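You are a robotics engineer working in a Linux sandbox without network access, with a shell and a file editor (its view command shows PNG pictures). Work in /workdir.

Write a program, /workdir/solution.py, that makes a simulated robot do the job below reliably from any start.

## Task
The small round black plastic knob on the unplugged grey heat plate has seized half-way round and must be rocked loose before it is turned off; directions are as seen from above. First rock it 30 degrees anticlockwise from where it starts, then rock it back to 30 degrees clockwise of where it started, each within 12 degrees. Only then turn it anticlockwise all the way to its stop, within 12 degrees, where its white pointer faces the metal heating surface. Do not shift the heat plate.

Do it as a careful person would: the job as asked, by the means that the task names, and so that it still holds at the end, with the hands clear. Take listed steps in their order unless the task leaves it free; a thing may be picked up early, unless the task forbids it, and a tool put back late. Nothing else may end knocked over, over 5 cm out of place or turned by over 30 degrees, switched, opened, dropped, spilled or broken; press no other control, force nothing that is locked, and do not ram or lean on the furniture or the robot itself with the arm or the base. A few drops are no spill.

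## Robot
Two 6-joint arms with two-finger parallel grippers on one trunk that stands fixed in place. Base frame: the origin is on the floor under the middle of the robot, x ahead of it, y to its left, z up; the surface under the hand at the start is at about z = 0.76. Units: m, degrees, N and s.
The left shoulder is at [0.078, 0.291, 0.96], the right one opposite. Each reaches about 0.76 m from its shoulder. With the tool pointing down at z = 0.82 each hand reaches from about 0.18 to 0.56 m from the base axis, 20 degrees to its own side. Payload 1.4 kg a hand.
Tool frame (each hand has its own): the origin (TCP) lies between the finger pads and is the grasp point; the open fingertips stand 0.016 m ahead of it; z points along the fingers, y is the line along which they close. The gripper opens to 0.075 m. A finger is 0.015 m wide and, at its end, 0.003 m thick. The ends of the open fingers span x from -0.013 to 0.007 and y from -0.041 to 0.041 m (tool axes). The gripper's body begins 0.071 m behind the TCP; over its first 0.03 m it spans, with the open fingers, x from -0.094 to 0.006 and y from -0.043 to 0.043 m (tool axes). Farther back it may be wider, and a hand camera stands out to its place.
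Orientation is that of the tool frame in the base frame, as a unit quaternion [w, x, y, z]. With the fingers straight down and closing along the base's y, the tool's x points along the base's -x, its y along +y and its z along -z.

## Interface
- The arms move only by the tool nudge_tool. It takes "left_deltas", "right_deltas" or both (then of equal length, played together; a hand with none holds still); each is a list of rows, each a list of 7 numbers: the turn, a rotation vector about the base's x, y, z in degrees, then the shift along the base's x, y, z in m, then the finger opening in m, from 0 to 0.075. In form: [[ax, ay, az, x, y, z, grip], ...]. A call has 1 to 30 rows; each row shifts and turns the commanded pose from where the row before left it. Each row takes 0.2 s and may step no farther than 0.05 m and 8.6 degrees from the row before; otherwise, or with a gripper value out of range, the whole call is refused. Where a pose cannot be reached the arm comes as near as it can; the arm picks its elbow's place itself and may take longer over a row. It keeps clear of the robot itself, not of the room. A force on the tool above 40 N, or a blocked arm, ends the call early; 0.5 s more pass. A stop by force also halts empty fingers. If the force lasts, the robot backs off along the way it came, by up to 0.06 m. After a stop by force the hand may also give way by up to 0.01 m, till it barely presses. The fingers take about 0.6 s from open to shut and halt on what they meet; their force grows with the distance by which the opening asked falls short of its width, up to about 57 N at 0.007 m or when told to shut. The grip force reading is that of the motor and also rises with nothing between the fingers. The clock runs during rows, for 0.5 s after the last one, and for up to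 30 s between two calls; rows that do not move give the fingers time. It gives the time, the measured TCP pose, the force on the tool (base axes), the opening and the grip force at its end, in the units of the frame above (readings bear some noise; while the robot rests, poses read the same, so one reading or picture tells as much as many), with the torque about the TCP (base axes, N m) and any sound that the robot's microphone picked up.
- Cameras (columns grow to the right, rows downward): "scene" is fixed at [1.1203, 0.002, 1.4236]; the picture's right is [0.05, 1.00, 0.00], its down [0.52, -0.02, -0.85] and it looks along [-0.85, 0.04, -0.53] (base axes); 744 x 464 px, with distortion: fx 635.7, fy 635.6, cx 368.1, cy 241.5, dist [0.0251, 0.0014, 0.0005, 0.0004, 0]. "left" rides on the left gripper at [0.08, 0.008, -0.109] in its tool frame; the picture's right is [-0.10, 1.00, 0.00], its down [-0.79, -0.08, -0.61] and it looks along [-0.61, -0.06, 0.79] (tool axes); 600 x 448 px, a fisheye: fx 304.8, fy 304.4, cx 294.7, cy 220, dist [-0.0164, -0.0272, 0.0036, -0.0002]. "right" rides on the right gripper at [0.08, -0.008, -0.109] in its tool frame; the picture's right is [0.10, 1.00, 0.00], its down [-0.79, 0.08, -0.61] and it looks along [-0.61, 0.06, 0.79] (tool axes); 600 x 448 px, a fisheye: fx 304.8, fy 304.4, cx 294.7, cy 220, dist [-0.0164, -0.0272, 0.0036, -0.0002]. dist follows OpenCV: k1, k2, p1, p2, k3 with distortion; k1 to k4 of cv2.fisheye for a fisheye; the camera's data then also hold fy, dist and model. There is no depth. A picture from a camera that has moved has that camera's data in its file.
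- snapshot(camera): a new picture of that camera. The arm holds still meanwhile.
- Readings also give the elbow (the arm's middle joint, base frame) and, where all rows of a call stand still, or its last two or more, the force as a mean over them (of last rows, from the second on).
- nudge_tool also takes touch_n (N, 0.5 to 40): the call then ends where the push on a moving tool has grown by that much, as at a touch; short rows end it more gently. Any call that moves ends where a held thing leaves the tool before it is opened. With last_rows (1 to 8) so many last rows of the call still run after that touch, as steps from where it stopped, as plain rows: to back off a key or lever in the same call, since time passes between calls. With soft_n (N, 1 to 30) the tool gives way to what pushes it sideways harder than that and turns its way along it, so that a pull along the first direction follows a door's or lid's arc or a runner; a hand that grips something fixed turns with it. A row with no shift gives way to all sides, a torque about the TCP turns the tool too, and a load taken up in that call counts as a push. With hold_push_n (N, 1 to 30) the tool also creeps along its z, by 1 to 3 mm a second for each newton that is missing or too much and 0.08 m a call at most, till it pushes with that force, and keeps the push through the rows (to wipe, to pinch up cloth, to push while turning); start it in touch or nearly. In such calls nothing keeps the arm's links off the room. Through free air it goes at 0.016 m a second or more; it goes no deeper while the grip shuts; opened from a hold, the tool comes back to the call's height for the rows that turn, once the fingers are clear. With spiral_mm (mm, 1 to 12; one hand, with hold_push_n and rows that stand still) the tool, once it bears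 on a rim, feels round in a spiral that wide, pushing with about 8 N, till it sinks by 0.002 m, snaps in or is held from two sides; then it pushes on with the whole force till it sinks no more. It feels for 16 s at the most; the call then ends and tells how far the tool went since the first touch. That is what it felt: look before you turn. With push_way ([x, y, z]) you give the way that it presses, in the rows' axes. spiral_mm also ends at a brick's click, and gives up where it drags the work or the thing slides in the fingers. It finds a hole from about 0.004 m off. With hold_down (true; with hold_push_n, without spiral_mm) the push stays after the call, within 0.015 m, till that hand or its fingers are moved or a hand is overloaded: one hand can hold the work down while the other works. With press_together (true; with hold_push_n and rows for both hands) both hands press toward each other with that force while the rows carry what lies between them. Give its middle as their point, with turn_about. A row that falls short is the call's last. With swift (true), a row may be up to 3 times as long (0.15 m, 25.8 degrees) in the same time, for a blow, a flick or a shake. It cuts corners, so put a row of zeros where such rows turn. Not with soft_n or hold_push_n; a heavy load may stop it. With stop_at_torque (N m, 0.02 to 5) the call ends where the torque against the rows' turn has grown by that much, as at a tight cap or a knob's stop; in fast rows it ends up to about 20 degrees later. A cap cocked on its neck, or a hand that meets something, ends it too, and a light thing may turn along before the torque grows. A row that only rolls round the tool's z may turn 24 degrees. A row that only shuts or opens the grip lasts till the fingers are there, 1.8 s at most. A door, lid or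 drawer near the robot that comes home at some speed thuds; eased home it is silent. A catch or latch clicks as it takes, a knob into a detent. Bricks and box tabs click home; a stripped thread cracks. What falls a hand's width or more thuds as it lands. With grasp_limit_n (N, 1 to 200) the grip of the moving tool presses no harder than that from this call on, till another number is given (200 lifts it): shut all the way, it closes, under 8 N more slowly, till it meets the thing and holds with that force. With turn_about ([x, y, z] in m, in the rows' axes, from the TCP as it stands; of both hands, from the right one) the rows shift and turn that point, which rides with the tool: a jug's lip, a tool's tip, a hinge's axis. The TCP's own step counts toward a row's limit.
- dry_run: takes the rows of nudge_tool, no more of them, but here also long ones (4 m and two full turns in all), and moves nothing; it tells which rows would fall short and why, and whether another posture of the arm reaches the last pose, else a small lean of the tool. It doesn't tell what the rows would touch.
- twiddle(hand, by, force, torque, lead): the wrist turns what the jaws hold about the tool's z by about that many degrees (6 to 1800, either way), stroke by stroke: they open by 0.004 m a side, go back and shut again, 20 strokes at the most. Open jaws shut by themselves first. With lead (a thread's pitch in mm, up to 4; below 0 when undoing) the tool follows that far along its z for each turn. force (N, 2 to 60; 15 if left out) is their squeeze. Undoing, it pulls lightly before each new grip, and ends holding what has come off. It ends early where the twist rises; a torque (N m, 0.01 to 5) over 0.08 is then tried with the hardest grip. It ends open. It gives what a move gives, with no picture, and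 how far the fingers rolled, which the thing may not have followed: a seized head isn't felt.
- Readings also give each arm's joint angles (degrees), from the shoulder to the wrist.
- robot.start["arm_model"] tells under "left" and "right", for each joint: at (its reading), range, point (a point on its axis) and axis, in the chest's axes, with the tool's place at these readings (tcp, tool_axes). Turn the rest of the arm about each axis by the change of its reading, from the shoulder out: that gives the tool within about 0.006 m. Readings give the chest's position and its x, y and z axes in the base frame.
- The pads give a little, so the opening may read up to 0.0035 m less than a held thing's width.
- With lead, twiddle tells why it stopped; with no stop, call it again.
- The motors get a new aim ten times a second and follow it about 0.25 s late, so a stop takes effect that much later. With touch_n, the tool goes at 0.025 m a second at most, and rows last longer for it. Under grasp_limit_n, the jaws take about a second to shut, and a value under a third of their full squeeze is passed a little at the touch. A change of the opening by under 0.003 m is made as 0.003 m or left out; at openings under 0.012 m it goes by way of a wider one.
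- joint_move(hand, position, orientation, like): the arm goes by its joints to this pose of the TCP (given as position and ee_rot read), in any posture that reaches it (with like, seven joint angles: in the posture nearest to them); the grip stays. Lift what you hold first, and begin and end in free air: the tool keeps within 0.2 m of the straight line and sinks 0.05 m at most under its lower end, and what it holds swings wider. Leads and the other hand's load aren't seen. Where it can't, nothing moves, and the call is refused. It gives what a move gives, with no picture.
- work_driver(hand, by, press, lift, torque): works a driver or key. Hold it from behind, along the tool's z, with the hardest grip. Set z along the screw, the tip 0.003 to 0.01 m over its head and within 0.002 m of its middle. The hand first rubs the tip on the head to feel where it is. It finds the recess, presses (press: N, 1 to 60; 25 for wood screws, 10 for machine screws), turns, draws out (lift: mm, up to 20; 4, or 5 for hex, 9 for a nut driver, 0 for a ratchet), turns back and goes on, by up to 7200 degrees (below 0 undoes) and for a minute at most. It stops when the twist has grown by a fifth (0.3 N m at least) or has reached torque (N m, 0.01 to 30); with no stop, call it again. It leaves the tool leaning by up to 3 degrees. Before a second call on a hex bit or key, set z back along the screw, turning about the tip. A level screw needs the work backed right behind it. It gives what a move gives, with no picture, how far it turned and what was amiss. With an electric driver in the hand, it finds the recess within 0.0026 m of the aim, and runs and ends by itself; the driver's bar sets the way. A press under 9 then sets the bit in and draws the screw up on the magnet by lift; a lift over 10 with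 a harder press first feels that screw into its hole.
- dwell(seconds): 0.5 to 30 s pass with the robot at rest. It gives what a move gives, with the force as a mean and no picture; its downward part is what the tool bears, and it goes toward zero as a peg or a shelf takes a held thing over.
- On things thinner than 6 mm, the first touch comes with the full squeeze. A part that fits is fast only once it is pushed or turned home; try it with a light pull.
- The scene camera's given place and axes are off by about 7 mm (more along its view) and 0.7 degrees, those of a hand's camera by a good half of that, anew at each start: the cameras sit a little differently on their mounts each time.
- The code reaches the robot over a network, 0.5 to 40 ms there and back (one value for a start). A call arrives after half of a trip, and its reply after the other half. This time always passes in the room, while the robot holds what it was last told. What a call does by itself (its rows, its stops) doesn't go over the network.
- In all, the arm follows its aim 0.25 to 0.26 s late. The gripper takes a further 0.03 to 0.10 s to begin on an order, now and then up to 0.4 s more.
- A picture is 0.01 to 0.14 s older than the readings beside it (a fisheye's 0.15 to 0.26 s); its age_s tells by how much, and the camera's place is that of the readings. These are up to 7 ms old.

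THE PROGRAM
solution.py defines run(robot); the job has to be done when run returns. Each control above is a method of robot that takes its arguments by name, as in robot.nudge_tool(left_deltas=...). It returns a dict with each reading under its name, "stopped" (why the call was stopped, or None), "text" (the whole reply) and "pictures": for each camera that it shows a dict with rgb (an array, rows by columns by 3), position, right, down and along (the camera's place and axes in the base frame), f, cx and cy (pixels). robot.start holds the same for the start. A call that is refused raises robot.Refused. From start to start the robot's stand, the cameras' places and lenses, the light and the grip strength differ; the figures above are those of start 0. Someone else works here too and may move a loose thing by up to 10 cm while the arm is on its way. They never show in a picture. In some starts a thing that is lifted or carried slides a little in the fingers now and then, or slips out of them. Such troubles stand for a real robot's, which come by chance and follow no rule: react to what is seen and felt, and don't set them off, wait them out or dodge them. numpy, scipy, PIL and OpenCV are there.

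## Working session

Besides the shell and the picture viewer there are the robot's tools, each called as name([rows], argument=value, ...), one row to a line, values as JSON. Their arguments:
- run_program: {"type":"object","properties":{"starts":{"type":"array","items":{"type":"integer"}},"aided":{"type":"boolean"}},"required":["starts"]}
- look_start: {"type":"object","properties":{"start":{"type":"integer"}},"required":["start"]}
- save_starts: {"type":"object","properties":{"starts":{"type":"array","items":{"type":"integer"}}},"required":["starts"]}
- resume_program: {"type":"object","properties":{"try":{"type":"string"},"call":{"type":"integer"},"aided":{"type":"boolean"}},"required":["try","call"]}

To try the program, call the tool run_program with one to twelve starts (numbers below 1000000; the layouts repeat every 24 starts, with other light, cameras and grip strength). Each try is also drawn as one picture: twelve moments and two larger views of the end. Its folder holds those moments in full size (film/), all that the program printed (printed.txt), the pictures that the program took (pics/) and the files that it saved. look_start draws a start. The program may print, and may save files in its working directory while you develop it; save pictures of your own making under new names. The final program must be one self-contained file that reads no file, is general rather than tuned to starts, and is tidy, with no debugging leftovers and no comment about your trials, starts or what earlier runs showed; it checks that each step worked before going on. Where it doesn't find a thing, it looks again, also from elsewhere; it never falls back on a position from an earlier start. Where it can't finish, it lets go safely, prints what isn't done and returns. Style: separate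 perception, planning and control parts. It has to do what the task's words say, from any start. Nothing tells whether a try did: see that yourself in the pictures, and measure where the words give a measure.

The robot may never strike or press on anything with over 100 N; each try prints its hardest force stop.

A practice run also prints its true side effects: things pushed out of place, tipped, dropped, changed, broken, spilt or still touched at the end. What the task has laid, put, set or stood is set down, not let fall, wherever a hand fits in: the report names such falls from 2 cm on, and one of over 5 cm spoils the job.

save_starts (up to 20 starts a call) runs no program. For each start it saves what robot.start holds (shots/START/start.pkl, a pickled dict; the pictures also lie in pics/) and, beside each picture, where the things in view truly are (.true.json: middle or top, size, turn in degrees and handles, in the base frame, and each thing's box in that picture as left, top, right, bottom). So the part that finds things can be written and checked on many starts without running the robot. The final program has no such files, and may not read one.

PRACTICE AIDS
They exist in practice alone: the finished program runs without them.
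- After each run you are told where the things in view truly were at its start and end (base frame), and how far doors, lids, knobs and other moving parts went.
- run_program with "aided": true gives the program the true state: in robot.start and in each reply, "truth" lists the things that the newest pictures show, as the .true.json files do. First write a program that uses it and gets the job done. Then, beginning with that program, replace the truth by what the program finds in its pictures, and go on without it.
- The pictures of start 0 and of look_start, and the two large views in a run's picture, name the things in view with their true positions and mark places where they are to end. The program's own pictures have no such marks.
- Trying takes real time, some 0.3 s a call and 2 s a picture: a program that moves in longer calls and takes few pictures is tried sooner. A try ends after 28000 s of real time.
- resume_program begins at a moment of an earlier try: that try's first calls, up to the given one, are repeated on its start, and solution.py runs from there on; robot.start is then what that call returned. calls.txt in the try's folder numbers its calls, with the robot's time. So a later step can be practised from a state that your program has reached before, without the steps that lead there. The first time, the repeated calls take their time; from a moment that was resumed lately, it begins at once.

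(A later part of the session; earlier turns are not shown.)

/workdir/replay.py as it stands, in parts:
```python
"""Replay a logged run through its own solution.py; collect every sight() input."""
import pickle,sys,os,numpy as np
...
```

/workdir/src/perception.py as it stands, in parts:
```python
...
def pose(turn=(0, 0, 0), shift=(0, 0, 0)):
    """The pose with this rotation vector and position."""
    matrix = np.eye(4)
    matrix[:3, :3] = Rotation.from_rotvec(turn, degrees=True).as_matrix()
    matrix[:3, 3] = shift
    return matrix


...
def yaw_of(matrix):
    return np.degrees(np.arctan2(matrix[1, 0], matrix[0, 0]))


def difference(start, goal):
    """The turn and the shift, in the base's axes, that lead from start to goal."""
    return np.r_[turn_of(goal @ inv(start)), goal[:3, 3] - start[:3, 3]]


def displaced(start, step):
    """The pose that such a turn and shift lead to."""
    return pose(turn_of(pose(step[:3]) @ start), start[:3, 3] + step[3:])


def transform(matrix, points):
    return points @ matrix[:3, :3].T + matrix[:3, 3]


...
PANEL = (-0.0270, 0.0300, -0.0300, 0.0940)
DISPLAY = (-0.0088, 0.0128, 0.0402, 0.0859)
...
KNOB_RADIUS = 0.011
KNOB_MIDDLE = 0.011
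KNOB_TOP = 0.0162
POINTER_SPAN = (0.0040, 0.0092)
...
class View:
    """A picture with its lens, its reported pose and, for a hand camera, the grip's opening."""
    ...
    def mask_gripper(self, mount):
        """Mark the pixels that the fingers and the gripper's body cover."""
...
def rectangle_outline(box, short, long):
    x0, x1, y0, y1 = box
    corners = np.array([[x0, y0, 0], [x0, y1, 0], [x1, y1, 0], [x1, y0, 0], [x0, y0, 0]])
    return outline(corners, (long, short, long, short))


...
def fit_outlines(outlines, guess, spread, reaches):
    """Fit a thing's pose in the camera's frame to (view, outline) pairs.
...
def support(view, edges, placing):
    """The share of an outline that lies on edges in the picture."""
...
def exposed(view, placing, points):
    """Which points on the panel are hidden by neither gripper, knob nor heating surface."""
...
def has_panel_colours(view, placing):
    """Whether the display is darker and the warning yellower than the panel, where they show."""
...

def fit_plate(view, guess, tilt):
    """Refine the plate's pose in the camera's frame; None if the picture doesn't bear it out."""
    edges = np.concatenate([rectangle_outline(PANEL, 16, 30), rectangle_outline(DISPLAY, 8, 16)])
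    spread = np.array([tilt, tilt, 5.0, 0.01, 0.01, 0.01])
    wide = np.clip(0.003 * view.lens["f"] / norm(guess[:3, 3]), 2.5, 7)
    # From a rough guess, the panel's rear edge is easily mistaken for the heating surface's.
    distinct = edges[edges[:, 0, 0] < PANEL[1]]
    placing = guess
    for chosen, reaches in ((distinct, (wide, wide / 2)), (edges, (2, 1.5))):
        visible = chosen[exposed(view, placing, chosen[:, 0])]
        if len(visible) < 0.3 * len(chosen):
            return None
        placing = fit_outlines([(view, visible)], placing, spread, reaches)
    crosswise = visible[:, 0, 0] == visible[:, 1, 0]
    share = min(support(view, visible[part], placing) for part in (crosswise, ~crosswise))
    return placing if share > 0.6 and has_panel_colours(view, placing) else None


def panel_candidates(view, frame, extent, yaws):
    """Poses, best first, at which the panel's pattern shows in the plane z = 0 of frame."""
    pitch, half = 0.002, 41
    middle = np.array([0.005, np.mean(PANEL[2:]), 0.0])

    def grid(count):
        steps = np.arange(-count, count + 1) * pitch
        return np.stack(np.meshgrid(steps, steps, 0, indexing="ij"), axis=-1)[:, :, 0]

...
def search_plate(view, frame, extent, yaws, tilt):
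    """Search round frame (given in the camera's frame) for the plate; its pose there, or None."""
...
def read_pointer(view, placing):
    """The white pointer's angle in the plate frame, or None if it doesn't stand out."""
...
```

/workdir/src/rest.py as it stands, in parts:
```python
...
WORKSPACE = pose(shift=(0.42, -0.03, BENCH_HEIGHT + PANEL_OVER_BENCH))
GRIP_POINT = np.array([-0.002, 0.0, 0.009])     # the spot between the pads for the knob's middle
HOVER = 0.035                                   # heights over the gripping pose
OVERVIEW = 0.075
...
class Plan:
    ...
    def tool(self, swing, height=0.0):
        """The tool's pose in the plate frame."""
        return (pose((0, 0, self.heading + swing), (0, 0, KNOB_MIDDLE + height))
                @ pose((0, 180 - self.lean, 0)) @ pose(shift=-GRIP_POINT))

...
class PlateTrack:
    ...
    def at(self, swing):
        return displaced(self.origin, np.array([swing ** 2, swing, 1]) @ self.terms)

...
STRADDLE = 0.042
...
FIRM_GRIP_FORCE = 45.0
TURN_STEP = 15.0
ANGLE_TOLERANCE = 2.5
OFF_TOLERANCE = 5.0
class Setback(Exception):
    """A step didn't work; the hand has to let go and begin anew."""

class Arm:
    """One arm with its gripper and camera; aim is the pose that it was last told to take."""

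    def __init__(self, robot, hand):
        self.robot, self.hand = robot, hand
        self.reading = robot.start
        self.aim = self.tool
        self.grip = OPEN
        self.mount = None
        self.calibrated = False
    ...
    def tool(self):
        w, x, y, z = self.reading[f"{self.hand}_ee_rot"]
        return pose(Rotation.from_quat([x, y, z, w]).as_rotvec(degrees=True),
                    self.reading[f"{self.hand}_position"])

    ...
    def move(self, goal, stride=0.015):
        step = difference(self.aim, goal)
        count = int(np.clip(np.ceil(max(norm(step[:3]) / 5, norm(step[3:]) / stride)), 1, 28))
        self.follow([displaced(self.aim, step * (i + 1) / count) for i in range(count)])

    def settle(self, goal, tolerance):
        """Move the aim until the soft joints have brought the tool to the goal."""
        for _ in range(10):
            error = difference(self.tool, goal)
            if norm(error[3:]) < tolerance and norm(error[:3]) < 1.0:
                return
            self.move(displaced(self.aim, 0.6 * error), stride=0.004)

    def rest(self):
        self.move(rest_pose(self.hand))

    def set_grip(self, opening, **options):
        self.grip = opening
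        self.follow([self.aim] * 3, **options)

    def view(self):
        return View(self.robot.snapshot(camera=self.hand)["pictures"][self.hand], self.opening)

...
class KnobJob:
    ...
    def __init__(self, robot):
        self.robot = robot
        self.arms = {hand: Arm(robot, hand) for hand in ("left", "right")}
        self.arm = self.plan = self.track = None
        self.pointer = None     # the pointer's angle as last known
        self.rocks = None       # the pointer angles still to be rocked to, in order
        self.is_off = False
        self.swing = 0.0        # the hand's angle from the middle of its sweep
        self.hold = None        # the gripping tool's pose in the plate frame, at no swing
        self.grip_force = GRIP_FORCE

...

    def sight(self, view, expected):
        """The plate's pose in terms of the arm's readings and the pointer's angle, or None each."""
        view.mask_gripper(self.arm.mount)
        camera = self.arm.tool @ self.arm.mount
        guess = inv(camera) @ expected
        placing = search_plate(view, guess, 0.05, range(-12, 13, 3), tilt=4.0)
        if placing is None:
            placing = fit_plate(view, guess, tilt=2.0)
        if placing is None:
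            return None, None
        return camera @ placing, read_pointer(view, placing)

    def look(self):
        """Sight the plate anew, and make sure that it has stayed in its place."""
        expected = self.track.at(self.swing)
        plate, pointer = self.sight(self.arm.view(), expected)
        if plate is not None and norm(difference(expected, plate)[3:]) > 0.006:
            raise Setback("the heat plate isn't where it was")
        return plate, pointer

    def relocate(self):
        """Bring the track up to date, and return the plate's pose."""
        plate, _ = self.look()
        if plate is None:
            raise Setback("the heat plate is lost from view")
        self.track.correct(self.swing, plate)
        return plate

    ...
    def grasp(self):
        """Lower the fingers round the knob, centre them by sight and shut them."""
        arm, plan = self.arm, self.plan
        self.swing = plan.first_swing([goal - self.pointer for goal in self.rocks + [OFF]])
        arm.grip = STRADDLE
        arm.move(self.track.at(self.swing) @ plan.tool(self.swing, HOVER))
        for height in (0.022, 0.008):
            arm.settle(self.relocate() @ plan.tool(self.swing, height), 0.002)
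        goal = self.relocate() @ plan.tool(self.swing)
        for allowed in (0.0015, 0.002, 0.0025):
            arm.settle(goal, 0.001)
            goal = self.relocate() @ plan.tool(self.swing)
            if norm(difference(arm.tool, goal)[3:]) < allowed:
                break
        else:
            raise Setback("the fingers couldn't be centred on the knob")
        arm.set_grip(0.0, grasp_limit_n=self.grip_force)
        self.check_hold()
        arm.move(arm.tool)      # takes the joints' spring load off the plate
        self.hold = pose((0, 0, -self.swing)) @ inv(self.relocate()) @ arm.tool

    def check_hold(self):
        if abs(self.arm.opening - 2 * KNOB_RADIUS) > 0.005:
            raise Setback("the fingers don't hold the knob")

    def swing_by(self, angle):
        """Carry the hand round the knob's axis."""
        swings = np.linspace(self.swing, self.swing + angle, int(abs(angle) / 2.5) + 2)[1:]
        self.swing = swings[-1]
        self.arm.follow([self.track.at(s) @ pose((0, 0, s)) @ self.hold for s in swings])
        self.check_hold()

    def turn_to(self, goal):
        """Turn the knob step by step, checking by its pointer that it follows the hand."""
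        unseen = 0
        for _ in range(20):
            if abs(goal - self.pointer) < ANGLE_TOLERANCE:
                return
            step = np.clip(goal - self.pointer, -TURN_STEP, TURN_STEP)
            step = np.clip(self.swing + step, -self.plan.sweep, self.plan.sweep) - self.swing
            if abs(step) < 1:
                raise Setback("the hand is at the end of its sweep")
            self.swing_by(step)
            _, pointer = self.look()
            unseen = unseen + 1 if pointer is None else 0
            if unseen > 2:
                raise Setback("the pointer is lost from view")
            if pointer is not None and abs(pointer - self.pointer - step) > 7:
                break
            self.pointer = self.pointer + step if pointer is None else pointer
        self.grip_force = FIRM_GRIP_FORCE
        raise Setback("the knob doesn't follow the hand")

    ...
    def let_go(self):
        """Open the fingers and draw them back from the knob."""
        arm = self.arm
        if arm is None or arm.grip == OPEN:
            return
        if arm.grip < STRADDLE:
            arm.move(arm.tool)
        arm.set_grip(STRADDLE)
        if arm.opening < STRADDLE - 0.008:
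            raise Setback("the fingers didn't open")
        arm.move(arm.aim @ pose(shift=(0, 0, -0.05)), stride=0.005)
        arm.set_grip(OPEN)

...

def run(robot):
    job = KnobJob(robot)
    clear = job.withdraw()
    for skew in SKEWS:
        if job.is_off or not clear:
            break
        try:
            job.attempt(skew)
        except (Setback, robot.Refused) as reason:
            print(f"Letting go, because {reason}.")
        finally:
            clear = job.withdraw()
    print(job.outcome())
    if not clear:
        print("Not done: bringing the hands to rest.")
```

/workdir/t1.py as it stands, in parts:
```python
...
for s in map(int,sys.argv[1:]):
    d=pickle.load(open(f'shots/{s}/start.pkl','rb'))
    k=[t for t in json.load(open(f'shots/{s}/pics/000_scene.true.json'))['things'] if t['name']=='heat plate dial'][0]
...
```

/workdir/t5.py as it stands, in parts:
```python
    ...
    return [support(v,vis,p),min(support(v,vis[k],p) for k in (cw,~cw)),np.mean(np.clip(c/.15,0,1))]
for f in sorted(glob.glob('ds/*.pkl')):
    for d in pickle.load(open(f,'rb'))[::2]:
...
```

resume_program(try="006_start5", call=63, aided=true)

```text
start 5: the program ran to its end; ended at 122 s after 58 calls; force stops 0; side effects: heat plate plug tipped; heat plate was pushed out of place; heat plate cord was pushed out of place; picture: runs/008_start5/film.png
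truly, at the start (base frame, m): heat plate dial middle [0.476, -0.026, 0.812], turned to 90.0 degrees (shut 0.0, open 180.0); bottle cap middle [0.346, -0.361, 0.883], turned -135.0 degrees; bottom cover middle [0.219, -0.24, 0.762], turned -133.0 degrees; heat plate plug middle [0.488, -0.219, 0.781], turned -136.0 degrees; alcohol bottle middle [0.346, -0.361, 0.824], turned -135.0 degrees; heat plate cord middle [0.53, -0.154, 0.813]; small dish middle [0.41, -0.297, 0.771], turned -135.0 degrees; heat plate middle [0.559, -0.064, 0.785], turned -135.0 degrees; precision screwdriver middle [0.654, 0.172, 0.767], turned 39.0 degrees; opening card middle [0.635, 0.288, 0.763], turned -110.0 degrees; silver driver swivel middle [0.694, 0.124, 0.77], turned to -0.0 degrees (shut 0.0, open 360.0); screen cloth middle [0.28, -0.445, 0.761], its own corners [[0.282, -0.344, 0.761], [0.183, -0.44, 0.761], [0.277, -0.542, 0.761], [0.375, -0.445, 0.761]], 100% lying open; phone middle [0.53, -0.375, 0.764], turned -131.0 degrees; tweezers leg middle [0.707, 0.233, 0.768], turned to -0.0 degrees (shut 0.0, open 5.0); phone middle [0.47, -0.442, 0.764], turned -138.0 degrees; toothbrush middle [0.729, 0.188, 0.77], turned -31.0 degrees
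truly, at the end (base frame, m): heat plate dial middle [0.499, -0.029, 0.812], turned to 90.0 degrees (shut 0.0, open 180.0); heat plate middle [0.589, -0.018, 0.785], turned -104.0 degrees; heat plate cord middle [0.609, -0.124, 0.832]; heat plate plug middle [0.581, -0.183, 0.778], turned -98.0 degrees; silver driver swivel middle [0.694, 0.124, 0.77], turned to -0.0 degrees (shut 0.0, open 360.0); precision screwdriver middle [0.654, 0.172, 0.767], turned 39.0 degrees; small taped carton middle [0.641, -0.243, 0.771], turned -107.0 degrees; small dish middle [0.41, -0.297, 0.771], turned -135.0 degrees; memory stick middle [0.742, 0.051, 0.776], turned -130.0 degrees; notebook cover middle [0.75, 0.051, 0.771], turned to -0.0 degrees (shut 0.0, open 180.0); notebook middle [0.75, 0.051, 0.765], turned -140.0 degrees; earbud case lid middle [0.767, 0.013, 0.788], turned to -0.0 degrees (shut 0.0, open 105.0); earbud case middle [0.767, 0.014, 0.777], turned -141.0 degrees; sealed antistatic bag middle [0.747, -0.154, 0.762]; bottom cover middle [0.219, -0.24, 0.762], turned -133.0 degrees; toothbrush middle [0.729, 0.188, 0.77], turned -31.0 degrees
truly, parts that move: heat plate dial turns from 0 (shut) to 180 (open) degrees: 90 at the start, 90 to 90 on the way, 90 at the end; silver driver swivel turns from 0 (shut) to 360 (open) degrees: -0 at the start, -0 to -0 on the way, -0 at the end; tweezers leg turns from 0 (shut) to 5 (open) degrees: -0 at the start, -0 to -0 on the way, -0 at the end; test key slides from 0 (shut) to 2 (open) mm: -0 at the start, -0 to -0 on the way, -0 at the end; notebook cover turns from 0 (shut) to 180 (open) degrees: -0 at the start, -0 to -0 on the way, -0 at the end; earbud case lid turns from 0 (shut) to 105 (open) degrees: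 -0 at the start, -0 to -0 on the way, -0 at the end
0.8296 [-0.7  1.4  5.8] [-0.8 -0.3  1.5] [0.559, -0.064, 0.785] -135.0 [0.488, -0.219, 0.781]
3 0.8266 0.8288 [-0.7  1.6  5. ] [0.2 0.2 2.2] [0.559, -0.064, 0.785] -135.0 [0.488, -0.219, 0.781]
4 0.8256 0.8287 [-0.7  1.6  4.8] [ 0.1 -0.2  1.8] [0.559, -0.064, 0.785] -135.0 [0.488, -0.219, 0.781]
5 0.8246 0.8253 [-0.9  0.5  1.3] [-0.6 -0.9  1.1] [0.559, -0.064, 0.785] -135.0 [0.488, -0.219, 0.781]
6 0.8236 0.8251 [-0.9  0.9  1.3] [0.7 0.6 1.6] [0.559, -0.064, 0.785] -135.0 [0.488, -0.219, 0.781]
7 0.8226 0.8239 [-1.   0.6 -0. ] [-1.3 -1.6  1.5] [0.559, -0.064, 0.785] -135.0 [0.488, -0.219, 0.781]
8 0.8216 0.8224 None [-4.  -2.5  1.4] [0.589, -0.018, 0.785] -104.0 [0.581, -0.181, 0.777]
9 0.8206 0.8223 None [0.6 0.1 1.6] [0.589, -0.018, 0.785] -104.0 [0.581, -0.182, 0.777]
10 0.8196 0.8216 None [0.8 0.1 2.5] [0.589, -0.018, 0.785] -104.0 [0.581, -0.182, 0.777]
11 0.8186 0.8216 None [2.5 1.4 3.6] [0.589, -0.018, 0.785] -104.0 [0.581, -0.182, 0.777]
12 0.8176 0.8215 None [2.7 1.  3.7] [0.589, -0.018, 0.785] -104.0 [0.581, -0.182, 0.777]
13 0.8166 0.8215 None [2.3 1.3 3.4] [0.589, -0.018, 0.785] -104.0 [0.581, -0.182, 0.777]
14 0.8156 0.8214 None [4.9 2.8 5.2] [0.589, -0.018, 0.785] -104.0 [0.581, -0.182, 0.777]
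15 0.8146 0.8213 None [1.5 0.8 4.9] [0.589, -0.018, 0.785] -104.0 [0.581, -0.182, 0.777]
16 0.8136 0.8213 None [2.7 1.  4.3] [0.589, -0.018, 0.785] -104.0 [0.581, -0.182, 0.777]
17 0.8146 0.8213 None [2.3 1.4 4.4] [0.589, -0.018, 0.785] -104.0 [0.581, -0.182, 0.777]
18 0.8156 0.8214 None [2.4 1.1 4. ] [0.589, -0.018, 0.785] -104.0 [0.581, -0.182, 0.777]
19 0.8166 0.8214 None [2.3 1.  3.9] [0.589, -0.018, 0.785] -104.0 [0.581, -0.182, 0.777]
20 0.8176 0.8215 None [ 1.5 -0.   2.8] [0.589, -0.018, 0.785] -104.0 [0.581, -0.182, 0.777]
21 0.8186 0.8215 None [ 1.1 -0.3  2.5] [0.589, -0.018, 0.785] -104.0 [0.581, -0.182, 0.777]
22 0.8196 0.8216 None [-0.  -0.   2.2] [0.589, -0.018, 0.785] -104.0 [0.581, -0.182, 0.777]
23 0.8206 0.8217 None [-0.3 -0.8  1.4] [0.589, -0.018, 0.785] -104.0 [0.581, -0.182, 0.777]
24 0.8216 0.8217 None [-0.5 -0.9  1.4] [0.589, -0.018, 0.785] -104.0 [0.581, -0.182, 0.777]
25 0.8226 0.8217 None [-2.4 -1.7  0.3] [0.589, -0.018, 0.785] -104.0 [0.581, -0.183, 0.778]
26 0.8236 0.8218 None [-2.9 -2.1 -0.1] [0.589, -0.018, 0.785] -104.0 [0.581, -0.183, 0.778]
27 0.8246 0.8219 None [-1.1 -1.   0.4] [0.589, -0.018, 0.785] -104.0 [0.581, -0.183, 0.778]
28 0.8256 0.8219 None [-2.4 -1.9 -0.6] [0.589, -0.018, 0.785] -104.0 [0.581, -0.183, 0.778]
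```

```bash
cd /workdir; ls runs/008_start5/pics | grep png | head -14; python3 - <<'E'
import glob,cv2,numpy as np
F=sorted(glob.glob('runs/008_start5/pics/*right.png'));print(len(F))
F=F[-29:]
ims=[cv2.resize((255*(cv2.imread(F[i])/255.)**.7).astype(np.uint8),None,fx=1.25,fy=1.25) for i in (6,7,8,16)]
cv2.imwrite('v/a.png',np.vstack([np.hstack(ims[:2]),np.hstack(ims[2:])]))
E
```

```text
081_right.png
083_right.png
085_right.png
087_right.png
089_right.png
092_right.png
094_right.png
096_right.png
098_right.png
100_right.png
103_right.png
105_right.png
107_right.png
109_right.png
29
```

View /workdir/v/a.png

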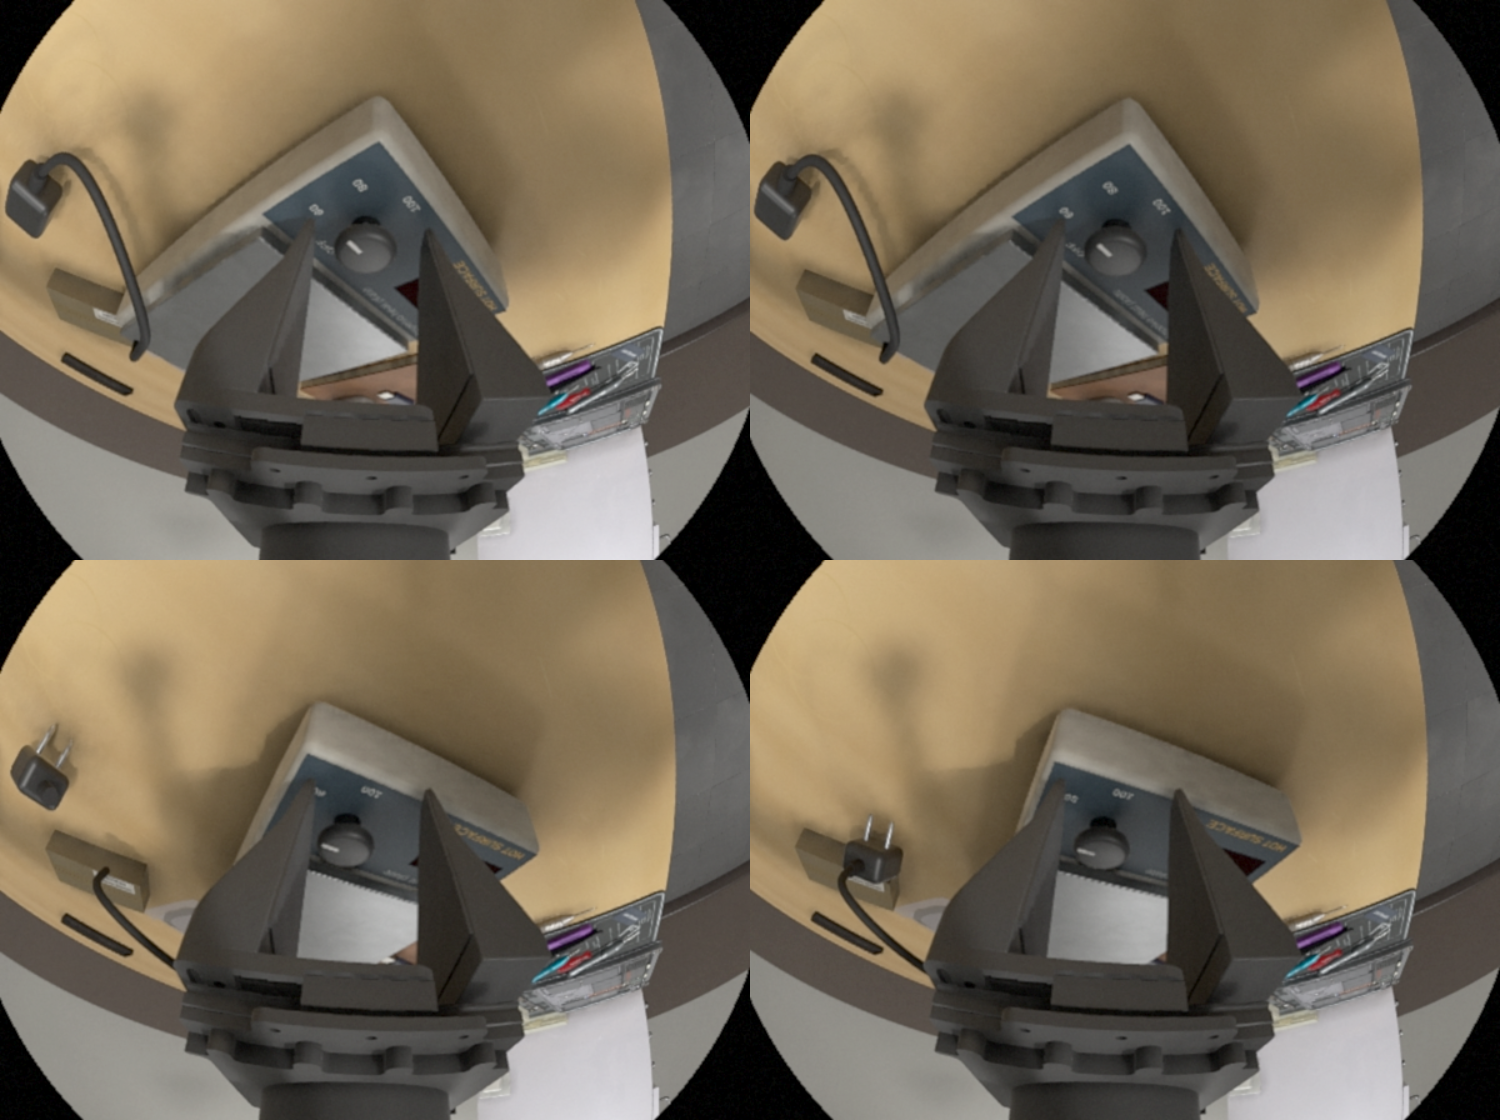

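View /workdir/runs/008_start5/film.png

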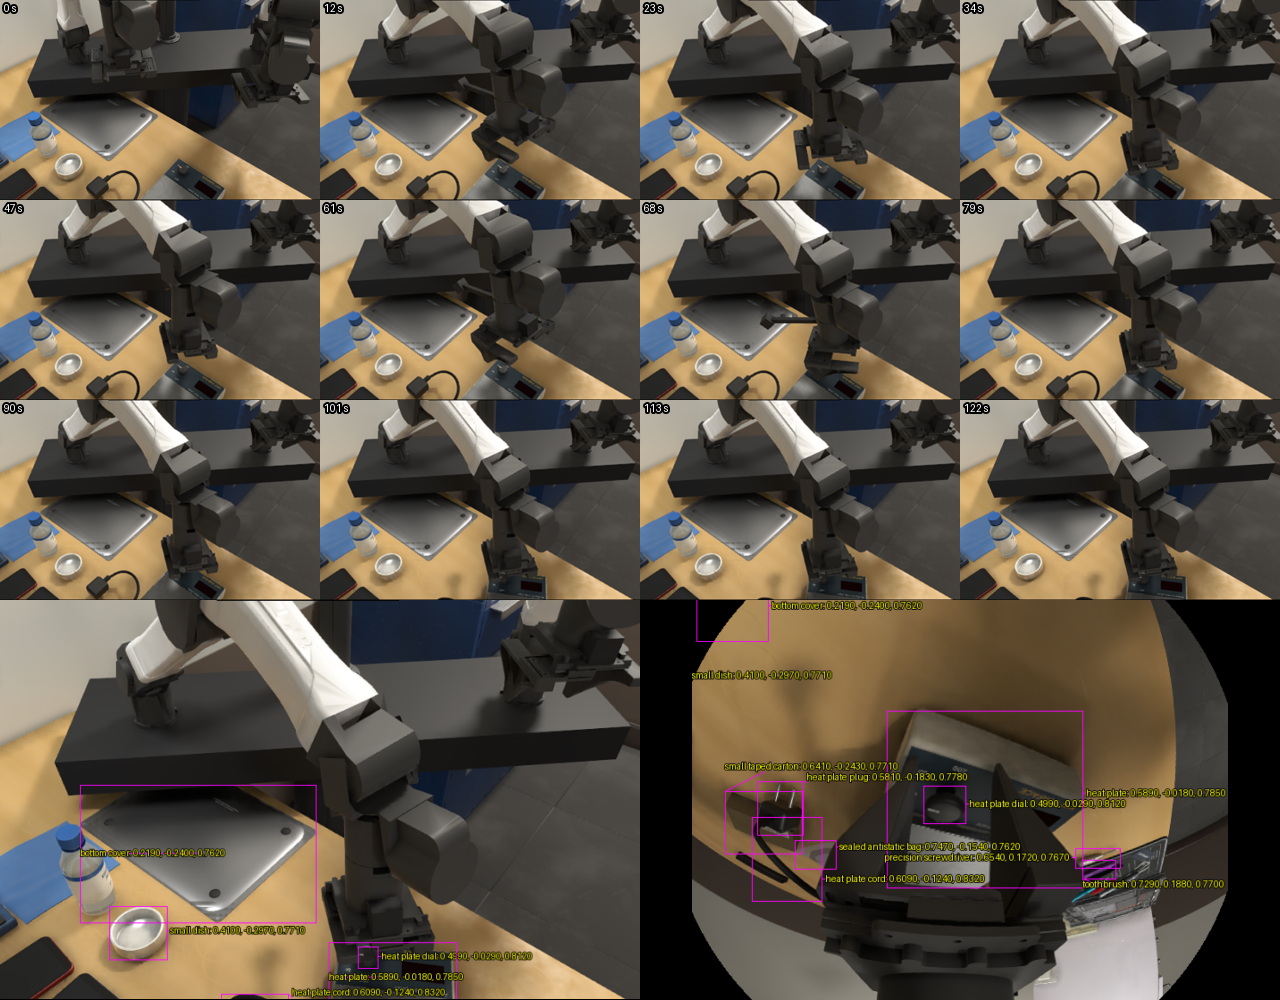

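```bash
cd /workdir; cat > mkexp.py <<'E'
import pickle,sys
d=[d for d in pickle.load(open('ds/006_start5.pkl','rb')) if d['call']==64][0]
open('solution.py','w').write(open('src/perception.py').read()+open('src/rest.py').read()+f'''
def run(robot):
    np.set_printoptions(linewidth=200,suppress=True)
    M=np.array({d['mount'].tolist()});P=np.array({d['plate'].tolist()})
    a=Arm(robot,'right');a.grip=STRADDLE;last=[None];F=open('dev.txt','w')
    def dz(z): a.move(displaced(a.aim,np.array([0,0,0,0,0,z])),stride=.002)
    def rep(tag):
        o=robot.snapshot(camera='right');v=View(o['pictures']['right'],a.opening);v.mask_gripper(M)
        p=fit_plate(v,inv(a.tool@M)@P,2.)
        t={{x['name']:x for x in o['truth']}}
        g=None if p is None else (transform(inv(p)@inv(M),GRIP_POINT)*1000-[0,0,11]).round(1)
        s=(t['heat plate']['centre'],t['heat plate']['yaw'],t.get('heat plate plug',{{}}).get('centre'),t.get('heat plate cord',{{}}).get('centre'))
        print(tag,a.reading['clock'],a.tool[2,3],g,a.opening,np.round(a.reading['right_mean force'],1),t['heat plate dial']['now'],s if s!=last[0] else '',file=F,flush=True);last[0]=s
'''+sys.stdin.read())
E
python3 mkexp.py <<'E'
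    while a.tool[2,3]>.829: dz(-.001)
    rep('start')
    for i in range(12):
        a.set_grip(0.,grasp_limit_n=25.);rep('grip')
        a.set_grip(STRADDLE);robot.dwell(seconds=6);rep('open')
E
```

```text
(no output)
```

resume_program(try="006_start5", call=63, aided=true)

```text
start 5: the program ran to its end; ended at 225 s after 67 calls; force stops 0; side effects: none; picture: runs/009_start5/film.png
truly, at the start (base frame, m): heat plate dial middle [0.476, -0.026, 0.812], turned to 90.0 degrees (shut 0.0, open 180.0); bottle cap middle [0.346, -0.361, 0.883], turned -135.0 degrees; bottom cover middle [0.219, -0.24, 0.762], turned -133.0 degrees; heat plate plug middle [0.488, -0.219, 0.781], turned -136.0 degrees; alcohol bottle middle [0.346, -0.361, 0.824], turned -135.0 degrees; heat plate cord middle [0.53, -0.154, 0.813]; small dish middle [0.41, -0.297, 0.771], turned -135.0 degrees; heat plate middle [0.559, -0.064, 0.785], turned -135.0 degrees; precision screwdriver middle [0.654, 0.172, 0.767], turned 39.0 degrees; opening card middle [0.635, 0.288, 0.763], turned -110.0 degrees; silver driver swivel middle [0.694, 0.124, 0.77], turned to -0.0 degrees (shut 0.0, open 360.0); screen cloth middle [0.28, -0.445, 0.761], its own corners [[0.282, -0.344, 0.761], [0.183, -0.44, 0.761], [0.277, -0.542, 0.761], [0.375, -0.445, 0.761]], 100% lying open; phone middle [0.53, -0.375, 0.764], turned -131.0 degrees; tweezers leg middle [0.707, 0.233, 0.768], turned to -0.0 degrees (shut 0.0, open 5.0); phone middle [0.47, -0.442, 0.764], turned -138.0 degrees; toothbrush middle [0.729, 0.188, 0.77], turned -31.0 degrees
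truly, at the end (base frame, m): heat plate dial middle [0.476, -0.026, 0.812], turned to 89.6 degrees (shut 0.0, open 180.0); heat plate middle [0.559, -0.063, 0.785], turned -135.0 degrees; heat plate cord middle [0.53, -0.154, 0.813]; heat plate plug middle [0.488, -0.219, 0.781], turned -136.0 degrees; precision screwdriver middle [0.654, 0.172, 0.767], turned 39.0 degrees; notebook cover middle [0.736, 0.029, 0.77], turned to -0.0 degrees (shut 0.0, open 180.0); notebook middle [0.736, 0.029, 0.765], turned -140.0 degrees; small taped carton middle [0.641, -0.243, 0.771], turned -107.0 degrees; small dish middle [0.41, -0.297, 0.771], turned -135.0 degrees; memory stick middle [0.737, 0.047, 0.775], turned -132.0 degrees; bottom cover middle [0.219, -0.24, 0.762], turned -133.0 degrees; toothbrush middle [0.729, 0.188, 0.77], turned -31.0 degrees; tweezers leg middle [0.707, 0.233, 0.768], turned to -0.0 degrees (shut 0.0, open 5.0); alcohol bottle middle [0.346, -0.361, 0.824], turned -135.0 degrees; phone middle [0.53, -0.375, 0.764], turned -131.0 degrees; opening card middle [0.635, 0.288, 0.763], turned -110.0 degrees
truly, parts that move: heat plate dial turns from 0 (shut) to 180 (open) degrees: 90 at the start, 89.6 to 90 on the way, 89.6 at the end; silver driver swivel turns from 0 (shut) to 360 (open) degrees: -0 at the start, -0 to -0 on the way, -0 at the end; tweezers leg turns from 0 (shut) to 5 (open) degrees: -0 at the start, -0 to -0 on the way, -0 at the end; notebook cover turns from 0 (shut) to 180 (open) degrees: -0 at the start, -0 to -0 on the way, -0 at the end; earbud case lid turns from 0 (shut) to 105 (open) degrees: -0 at the start, -0 to -0 on the way, -0 at the end
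```

```bash
cd /workdir; cat runs/009_start5/dev.txt
```

```text
start 95.4 0.8286 [-1.   0.6  4.5] 0.042 [-0.8 -1.   1.2] 90.0 ([0.559, -0.064, 0.785], -135.0, [0.488, -0.219, 0.781], [0.53, -0.154, 0.813])
grip 98.0 0.8261 [-0.4 -0.5  2.5] 0.0232 [-4.8 -3.8  0.3] 90.0 
open 99.7 0.8261 [-0.4 -0.2  2.2] 0.0423 [-4.6 -3.3  0.1] 90.0 
grip 108.8 0.8261 [-0.3 -0.4  2.5] 0.0232 [-1.9 -1.5  0.7] 89.9 
open 110.3 0.826 [-0.4 -0.3  2. ] 0.0423 [-1.  -1.   0.7] 89.9 
grip 119.3 0.8257 [-0.4 -0.5  2.2] 0.0232 [-3.3 -2.8  0.3] 89.9 
open 121.1 0.8257 [-0.3 -0.1  1.8] 0.0423 [-4.5 -3.3  0.1] 89.9 
grip 130.1 0.8256 [-0.3 -0.4  2. ] 0.0232 [-3.2 -2.5  0.3] 89.9 
open 131.9 0.8256 [-0.4 -0.3  1.6] 0.0423 [-0.9 -1.   0.4] 89.9 
grip 140.9 0.8255 [0.1 0.1 1.5] 0.0232 [-0.5 -0.6  0.6] 89.8 ([0.559, -0.063, 0.785], -135.0, [0.488, -0.219, 0.781], [0.53, -0.154, 0.813])
open 143.1 0.8255 [-0.   0.2  1.2] 0.0423 [-2.  -1.5  0.2] 89.8 
grip 152.1 0.8253 [-0.  -0.1  1.3] 0.0232 [-0.9 -0.9  0.6] 89.8 
open 153.8 0.8253 [-0.1  0.1  0.8] 0.0423 [-1.6 -1.3  0.4] 89.8 
grip 162.9 0.8251 [-0.1 -0.3  1.3] 0.0232 [-1.2 -1.2  0.4] 89.8 
open 164.6 0.8251 [-0.2 -0.1  0.9] 0.0423 [-1.7 -1.5  0.3] 89.8 
grip 173.7 0.825 [-0.1 -0.2  0.9] 0.0232 [-2.  -1.8  0.4] 89.8 
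open 175.4 0.8248 [-0.3 -0.1  0.7] 0.0423 [-1.6 -1.6  0.2] 89.8 
grip 184.5 0.8247 [-0.5 -0.6  0.9] 0.0232 [-3.  -2.1  0.3] 89.8 
open 186.2 0.8246 [-0.4 -0.2  0.6] 0.0423 [-5.  -3.6 -0.1] 89.8 
grip 195.2 0.8246 [-0.4 -0.6  0.9] 0.0232 [-3.3 -2.4  0. ] 89.8 
open 197.0 0.8251 [-0.5 -0.5  1.3] 0.0423 [-3.8 -2.9 -0.2] 89.8 
grip 206.0 0.8241 [-0.6 -0.9  0.1] 0.0235 [-1.7 -1.4  0. ] 89.7 
open 207.8 0.824 [-0.7 -0.1 -0.4] 0.0414 [0.2 0.1 0.2] 89.7 
grip 216.8 0.8228 [-1.4 -1.7 -1.4] 0.0235 [-1.8 -1.3 -0. ] 89.6 
open 218.6 0.8229 [-1.3 -1.2 -1.6] 0.0426 [-2.6 -2.1 -0.5] 89.6 
```

```bash
cd /workdir; cp -r src src_v6; python3 - <<'E'
s=open('src/perception.py').read()
a=s.index('def fit_plate(');b=s.index('def panel_candidates(')
s=s[:a]+'''def refine_plate(view, guess, tilt):
    """Fit the panel's edges from a guess; gives the share of them that match, and the pose."""
    edges = np.concatenate([rectangle_outline(PANEL, 16, 30), rectangle_outline(DISPLAY, 8, 16)])
    spread = np.array([tilt, tilt, 5.0, 0.01, 0.01, 0.01])
    wide = np.clip(0.003 * view.lens["f"] / norm(guess[:3, 3]), 2.5, 7)
    # From a rough guess, the panel's rear edge is easily mistaken for the heating surface's.
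    distinct = edges[edges[:, 0, 0] < PANEL[1]]
    placing = guess
    for chosen, reaches in ((distinct, (wide, wide / 2)), (edges, (2, 1.5))):
        visible = chosen[exposed(view, placing, chosen[:, 0])]
        if len(visible) < 0.3 * len(chosen):
            return 0.0, placing
        placing = fit_outlines([(view, visible)], placing, spread, reaches)
    crosswise = visible[:, 0, 0] == visible[:, 1, 0]
    return min(support(view, visible[part], placing) for part in (crosswise, ~crosswise)), placing


def fit_plate(view, guess, tilt):
    """The plate's pose near a guess, in the camera's frame; None if the picture shows none."""
    offsets = 0.006 * np.array([[0, 0, 0], [-1, 0, 0], [1, 0, 0], [0, -1, 0], [0, 1, 0]])
    fits = [refine_plate(view, guess @ pose(shift=offset), tilt) for offset in offsets]
    share, placing = max(fits, key=lambda fit: fit[0])
    return placing if share > 0.85 and has_panel_colours(view, placing) else None


'''+s[b:]
open('src/perception.py','w').write(s)
E
cat t1.py; cat > t6.py <<'E'
import sys;sys.path.insert(0,'src')
from perception import *
import perception as P
import pickle,glob,time
np.set_printoptions(precision=2,suppress=True,linewidth=200)
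S=np.repeat([1,1000],3)
sh=[]
for s in range(40):
    d=pickle.load(open(f'shots/{s}/start.pkl','rb'));v=View(d['pictures']['scene'])
    p=search_plate(v,inv(v.pose)@pose(shift=(.42,-.03,.802)),.4,range(0,360,6),2.)
    sh.append((s,None) if p is None else (s,round(refine_plate(v,p,2.)[0],2),(v.pose@p)[:3,3].round(3).tolist(),round(yaw_of(v.pose@p))))
for x in sh: print(*x)
E
python3 t6.py
```

```text
import sys;sys.path.insert(0,'src')
from perception import *
import pickle,json,time
np.set_printoptions(linewidth=200,suppress=True)
for s in map(int,sys.argv[1:]):
    d=pickle.load(open(f'shots/{s}/start.pkl','rb'))
    k=[t for t in json.load(open(f'shots/{s}/pics/000_scene.true.json'))['things'] if t['name']=='heat plate dial'][0]
    v=View(d['pictures']['scene']);t=time.process_time()
    p=search_plate(v,inv(v.pose)@pose(shift=(.4,-.03,.802)),.4,range(0,360,6),1.0)
    if p is None: print(s,'NONE');continue
    W=v.pose@p;print(s,((W[:3,3]-k['pivot'])*1000).round(),turn_of(W).round(1),read_pointer(v,p),round(time.process_time()-t,1))
0 1.0 [0.392, 0.026, 0.79] -44
1 1.0 [0.434, 0.014, 0.793] -45
2 1.0 [0.482, -0.027, 0.792] -45
3 1.0 [0.41, 0.042, 0.789] -44
4 1.0 [0.441, 0.003, 0.801] -45
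5 1.0 [0.465, -0.025, 0.797] -44
6 1.0 [0.409, 0.056, 0.81] -46
7 1.0 [0.453, 0.013, 0.806] -45
8 1.0 [0.474, -0.018, 0.804] -45
9 1.0 [0.397, 0.04, 0.802] -45
10 1.0 [0.444, 0.004, 0.803] -45
11 1.0 [0.475, -0.028, 0.804] -46
12 1.0 [0.415, 0.045, 0.796] -45
13 1.0 [0.447, 0.004, 0.8] -45
14 1.0 [0.483, -0.017, 0.804] -45
15 1.0 [0.398, 0.04, 0.8] -45
16 1.0 [0.438, 0.016, 0.797] -45
17 1.0 [0.47, -0.032, 0.805] -45
18 1.0 [0.388, 0.041, 0.793] -45
19 1.0 [0.439, 0.006, 0.789] -45
20 1.0 [0.479, -0.03, 0.802] -45
21 1.0 [0.439, 0.003, 0.797] -45
22 1.0 [0.46, -0.022, 0.792] -45
23 1.0 [0.463, -0.032, 0.802] -45
24 None
25 1.0 [0.447, 0.022, 0.795] -45
26 1.0 [0.47, -0.028, 0.792] -44
27 1.0 [0.393, 0.045, 0.797] -45
28 1.0 [0.449, 0.007, 0.8] -45
29 1.0 [0.478, -0.023, 0.798] -45
30 1.0 [0.392, 0.041, 0.793] -45
31 1.0 [0.439, 0.011, 0.797] -44
32 1.0 [0.486, -0.026, 0.799] -45
33 None
34 1.0 [0.449, 0.013, 0.802] -45
35 1.0 [0.474, -0.029, 0.8] -44
36 1.0 [0.412, 0.049, 0.804] -45
37 1.0 [0.445, 0.01, 0.804] -45
38 1.0 [0.476, -0.037, 0.795] -44
39 1.0 [0.407, 0.042, 0.803] -45
```

```bash
cd /workdir; python3 - <<'E'
import pickle,glob,numpy as np
np.set_printoptions(precision=1,suppress=True,linewidth=200)
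for r in sorted(glob.glob('runs/006_*')):
    L=pickle.load(open(r+'/log.pkl','rb'));st=pickle.load(open(f"shots/{r.split('start')[-1]}/start.pkl",'rb'))
    for h in ('left','right'):
        aim=np.array(st[h+'_position']);lag=[]
        for n,k,o,t in L:
            if n=='nudge_tool' and h+'_deltas' in k:
                R=np.array(k[h+'_deltas']);aim=aim+R[:,3:6].sum(0)
                if R[-1,6]>.03 and aim[2]<.9: lag.append((np.array(o[h+'_position'])-aim)*1000)
        if lag: lag=np.array(lag);print(r,h,len(lag),'min',lag.min(0),'max',lag.max(0),'mid',(lag.min(0)+lag.max(0))/2,'rehearsal',lag[:6].mean(0))
E
```

```text
runs/006_start1 left 24 min [-1.5 -2.2 -7.3] max [3.2 2.2 7.8] mid [0.8 0.  0.3] rehearsal [-0.4  0.6  1.1]
runs/006_start2 right 91 min [ -6.4  -3.1 -12.1] max [1.4 6.1 7.9] mid [-2.5  1.5 -2.1] rehearsal [-1.2 -0.6 -0. ]
runs/006_start24 left 30 min [-3.1 -2.4 -7.6] max [1.9 2.8 7.3] mid [-0.6  0.2 -0.1] rehearsal [-0.6 -0.1  1.7]
runs/006_start33 left 20 min [-4.   0.3 -7.2] max [2.6 5.1 6.2] mid [-0.7  2.7 -0.5] rehearsal [-1.   3.4 -0.6]
runs/006_start5 right 70 min [ -3.   -5.5 -11.2] max [3.9 1.7 7.3] mid [ 0.5 -1.9 -1.9] rehearsal [-0.3 -0.4  0.4]
runs/006_start8 right 83 min [ -6.7  -1.9 -17.4] max [2.  6.8 3.7] mid [-2.3  2.5 -6.9] rehearsal [-1.  -0.3 -1.7]
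```

```bash
cd /workdir; python3 - <<'E'
p=open('src/perception.py').read().replace("KNOB_MIDDLE = 0.011\n","")
open('src/perception.py','w').write(p)
s=open('src/rest.py').read()
def rep(a,b):
    global s
    assert s.count(a)==1,(s.count(a),a);s=s.replace(a,b)
rep('''GRIP_POINT = np.array([-0.002, 0.0, 0.009])     # the spot between the pads for the knob's middle
''','''GRIP_POINT = np.array([-0.001, 0.0, 0.012])     # the spot between the pads for the knob's axis
GRIP_HEIGHT = 0.0125                            # its height; the tips stay well off the panel
''')
rep("KNOB_MIDDLE + height","GRIP_HEIGHT + height")
rep('''TURN_STEP = 15.0
''','''SAG = 0.003                                     # how far the free tool hangs under its aim
CENTRED = np.array([0.0015, 0.001, 0.0015])     # the grip's tolerance along the tool's axes
TURN_STEP = 15.0
''')
rep('''class Arm:
''','''class Impasse(Exception):
    """Going on would do harm; the hand has to let go for good."""


class Arm:
''')
a=s.index("    def settle(");b=s.index("    def rest(self)")
s=s[:a]+'''    def miss(self, goal):
        """Where the goal lies, in the tool frame."""
        return (inv(self.tool) @ goal)[:3, 3]

    def settle(self, goal, tolerance):
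        """Move the aim until the soft joints have brought the tool to the goal."""
        for _ in range(12):
            turn, miss = difference(self.tool, goal)[:3], self.miss(goal)
            if all(abs(miss) < tolerance) and norm(turn) < 1.0:
                return
            if norm(self.miss(self.aim)) > 0.025:
                raise Setback(f"something holds the {self.hand} hand back")
            shift = self.tool[:3, :3] @ (miss * (abs(miss) > tolerance / 2))
            self.move(displaced(self.aim, 0.6 * np.r_[turn, shift]), stride=0.004)

    def relax(self):
        """Take the spring load off the joints, so that the tool neither creeps nor pushes."""
        self.move(pose(shift=(0, 0, SAG)) @ self.tool, stride=0.004)

'''+s[b:]
rep('''        placing = search_plate(view, guess, 0.05, range(-12, 13, 3), tilt=4.0)
        if placing is None:
            placing = fit_plate(view, guess, tilt=2.0)
''','''        placing = fit_plate(view, guess, tilt=4.0)
        if placing is None:
            placing = search_plate(view, guess, 0.05, range(-18, 19, 3), tilt=4.0)
''')
a=s.index("        for height in (0.022, 0.008):");b=s.index("    def check_hold(")
s=s[:a]+'''        for height in (0.018, 0.006):
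            arm.settle(self.relocate() @ plan.tool(self.swing, height), 2 * CENTRED)
        goal = self.relocate() @ plan.tool(self.swing)
        for slack in (1.5, 1.5, 2.0, 2.0):
            arm.settle(goal, CENTRED)
            arm.relax()
            goal = self.relocate() @ plan.tool(self.swing)
            if all(abs(arm.miss(goal)) < slack * CENTRED):
                break
        else:
            raise Setback("the fingers couldn't be centred on the knob")
        arm.set_grip(0.0, grasp_limit_n=self.grip_force)
        self.check_hold()
        arm.relax()
        self.hold = pose((0, 0, -self.swing)) @ inv(self.relocate()) @ arm.aim

'''+s[b:]
rep('''            _, pointer = self.look()
            unseen =''','''            plate, pointer = self.look()
            dragged = 0.0 if plate is None else difference(self.track.at(self.swing), plate)[2]
            if dragged * np.sign(step) > 7:
                self.swing_by(-dragged)
                raise Impasse("the heat plate turns along with the knob")
            unseen =''')
rep('''        if arm.grip < STRADDLE:
            arm.move(arm.tool)
        arm.set_grip(STRADDLE)''','''        arm.relax()
        arm.set_grip(STRADDLE)''')
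rep('''            _, pointer = self.look()
            if pointer is None or''','''            _, pointer = self.sight(self.arm.view(), self.track.at(self.swing))
            if pointer is None or''')
rep('''            print(f"Letting go, because {reason}.")
''','''            print(f"Letting go, because {reason}.")
        except Impasse as reason:
            print(f"Giving up, because {reason}.")
            break
''')
rep("# the gripping tool's pose in the plate frame, at no swing","# the gripping tool's aim in the plate frame, at no swing")
open('src/rest.py','w').write(s)
d=open('src/dev.py').read().replace("def run(robot):\n","def run(robot):\n    _p.dump({k:v for k,v in robot.start.items()},open('start.pkl','wb'))\n")
open('src/dev.py','w').write(d)
E
cat src/perception.py src/rest.py src/dev.py > solution.py
cat > t7.py <<'E'
import sys;sys.path.insert(0,'src')
from perception import *
import pickle,glob,time
np.set_printoptions(precision=2,suppress=True,linewidth=200)
S=np.repeat([1,1000],3);n=0;E=[];SH=[]
for f in sorted(glob.glob('ds/*.pkl')):
    for d in pickle.load(open(f,'rb')):
        cam=d['tool']@d['mount'];v=View(d['pic'],d['opening']);v.mask_gripper(d['mount']);g=inv(cam)@d['expected']
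        p=fit_plate(v,g,4.)
        if p is None: p=search_plate(v,g,.05,range(-18,19,3),4.)
        n+=1
        if p is None: print(f,d['call'],'NONE',d['plate'] is None);continue
        SH.append(refine_plate(v,p,4.)[0])
        ptr=read_pointer(v,p)
        if ptr is None: print(f,d['call'],'noptr')
        elif d['truth']: E.append(ptr+d['truth'][0])
        if d['plate'] is not None and norm(difference(d['plate'],cam@p)[3:])>.001: print(f,d['call'],'old',difference(d['plate'],cam@p)*S,'exp',difference(d['expected'],cam@p)*S)
print(n,np.percentile(E,[0,1,10,50,90,99,100]),np.percentile(SH,[0,1,5]))
E
python3 t7.py
```

```text
ds/006_start2.pkl 31 old [ 2.52  1.13  1.01 -3.32  6.31 -2.45] exp [-0.11 -0.11 -0.    0.4  -0.51 -0.02]
ds/006_start2.pkl 57 old [ 2.48  1.02  1.09 -3.24  6.11 -2.39] exp [ 0.07  0.37 -0.04  0.17 -0.04  0.39]
ds/006_start2.pkl 93 old [ 1.02  0.34  0.54 -5.42  7.32 -0.11] exp [ 0.23 -0.08 -0.02  0.72  0.1   0.4 ]
ds/006_start5.pkl 32 old [ 2.15  1.13  1.1  -4.    6.2  -1.79] exp [-0.08  0.   -0.07 -0.65  0.04 -0.36]
ds/006_start5.pkl 75 old [ 3.12  1.46  1.53 -4.12  6.26 -1.9 ] exp [-0.21 -0.03  2.03  1.05 -0.06  0.58]
ds/006_start8.pkl 19 old [ 1.1   0.77  0.81 -4.85  6.02 -1.06] exp [-0.03 -0.47  0.28  0.01  0.83 -0.  ]
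ds/006_start8.pkl 41 old [ 1.23  0.84  0.95 -4.8   6.05 -1.07] exp [-0.14 -0.38  0.11 -0.07  0.62  0.09]
ds/006_start8.pkl 51 old [-1.86 -0.57 -0.01 -0.32 -0.46  1.22] exp [ 1.54 -4.11 -1.09  5.9  11.17  5.  ]
ds/006_start8.pkl 94 old [ 1.9   0.3   1.32 -3.84  6.68 -2.12] exp [ 0.12 -0.14  2.46 -0.14  3.15  1.14]
235 [-1.81 -1.47 -0.76  0.47  1.66  2.86  4.1 ] [0.93 0.95 0.98]
```

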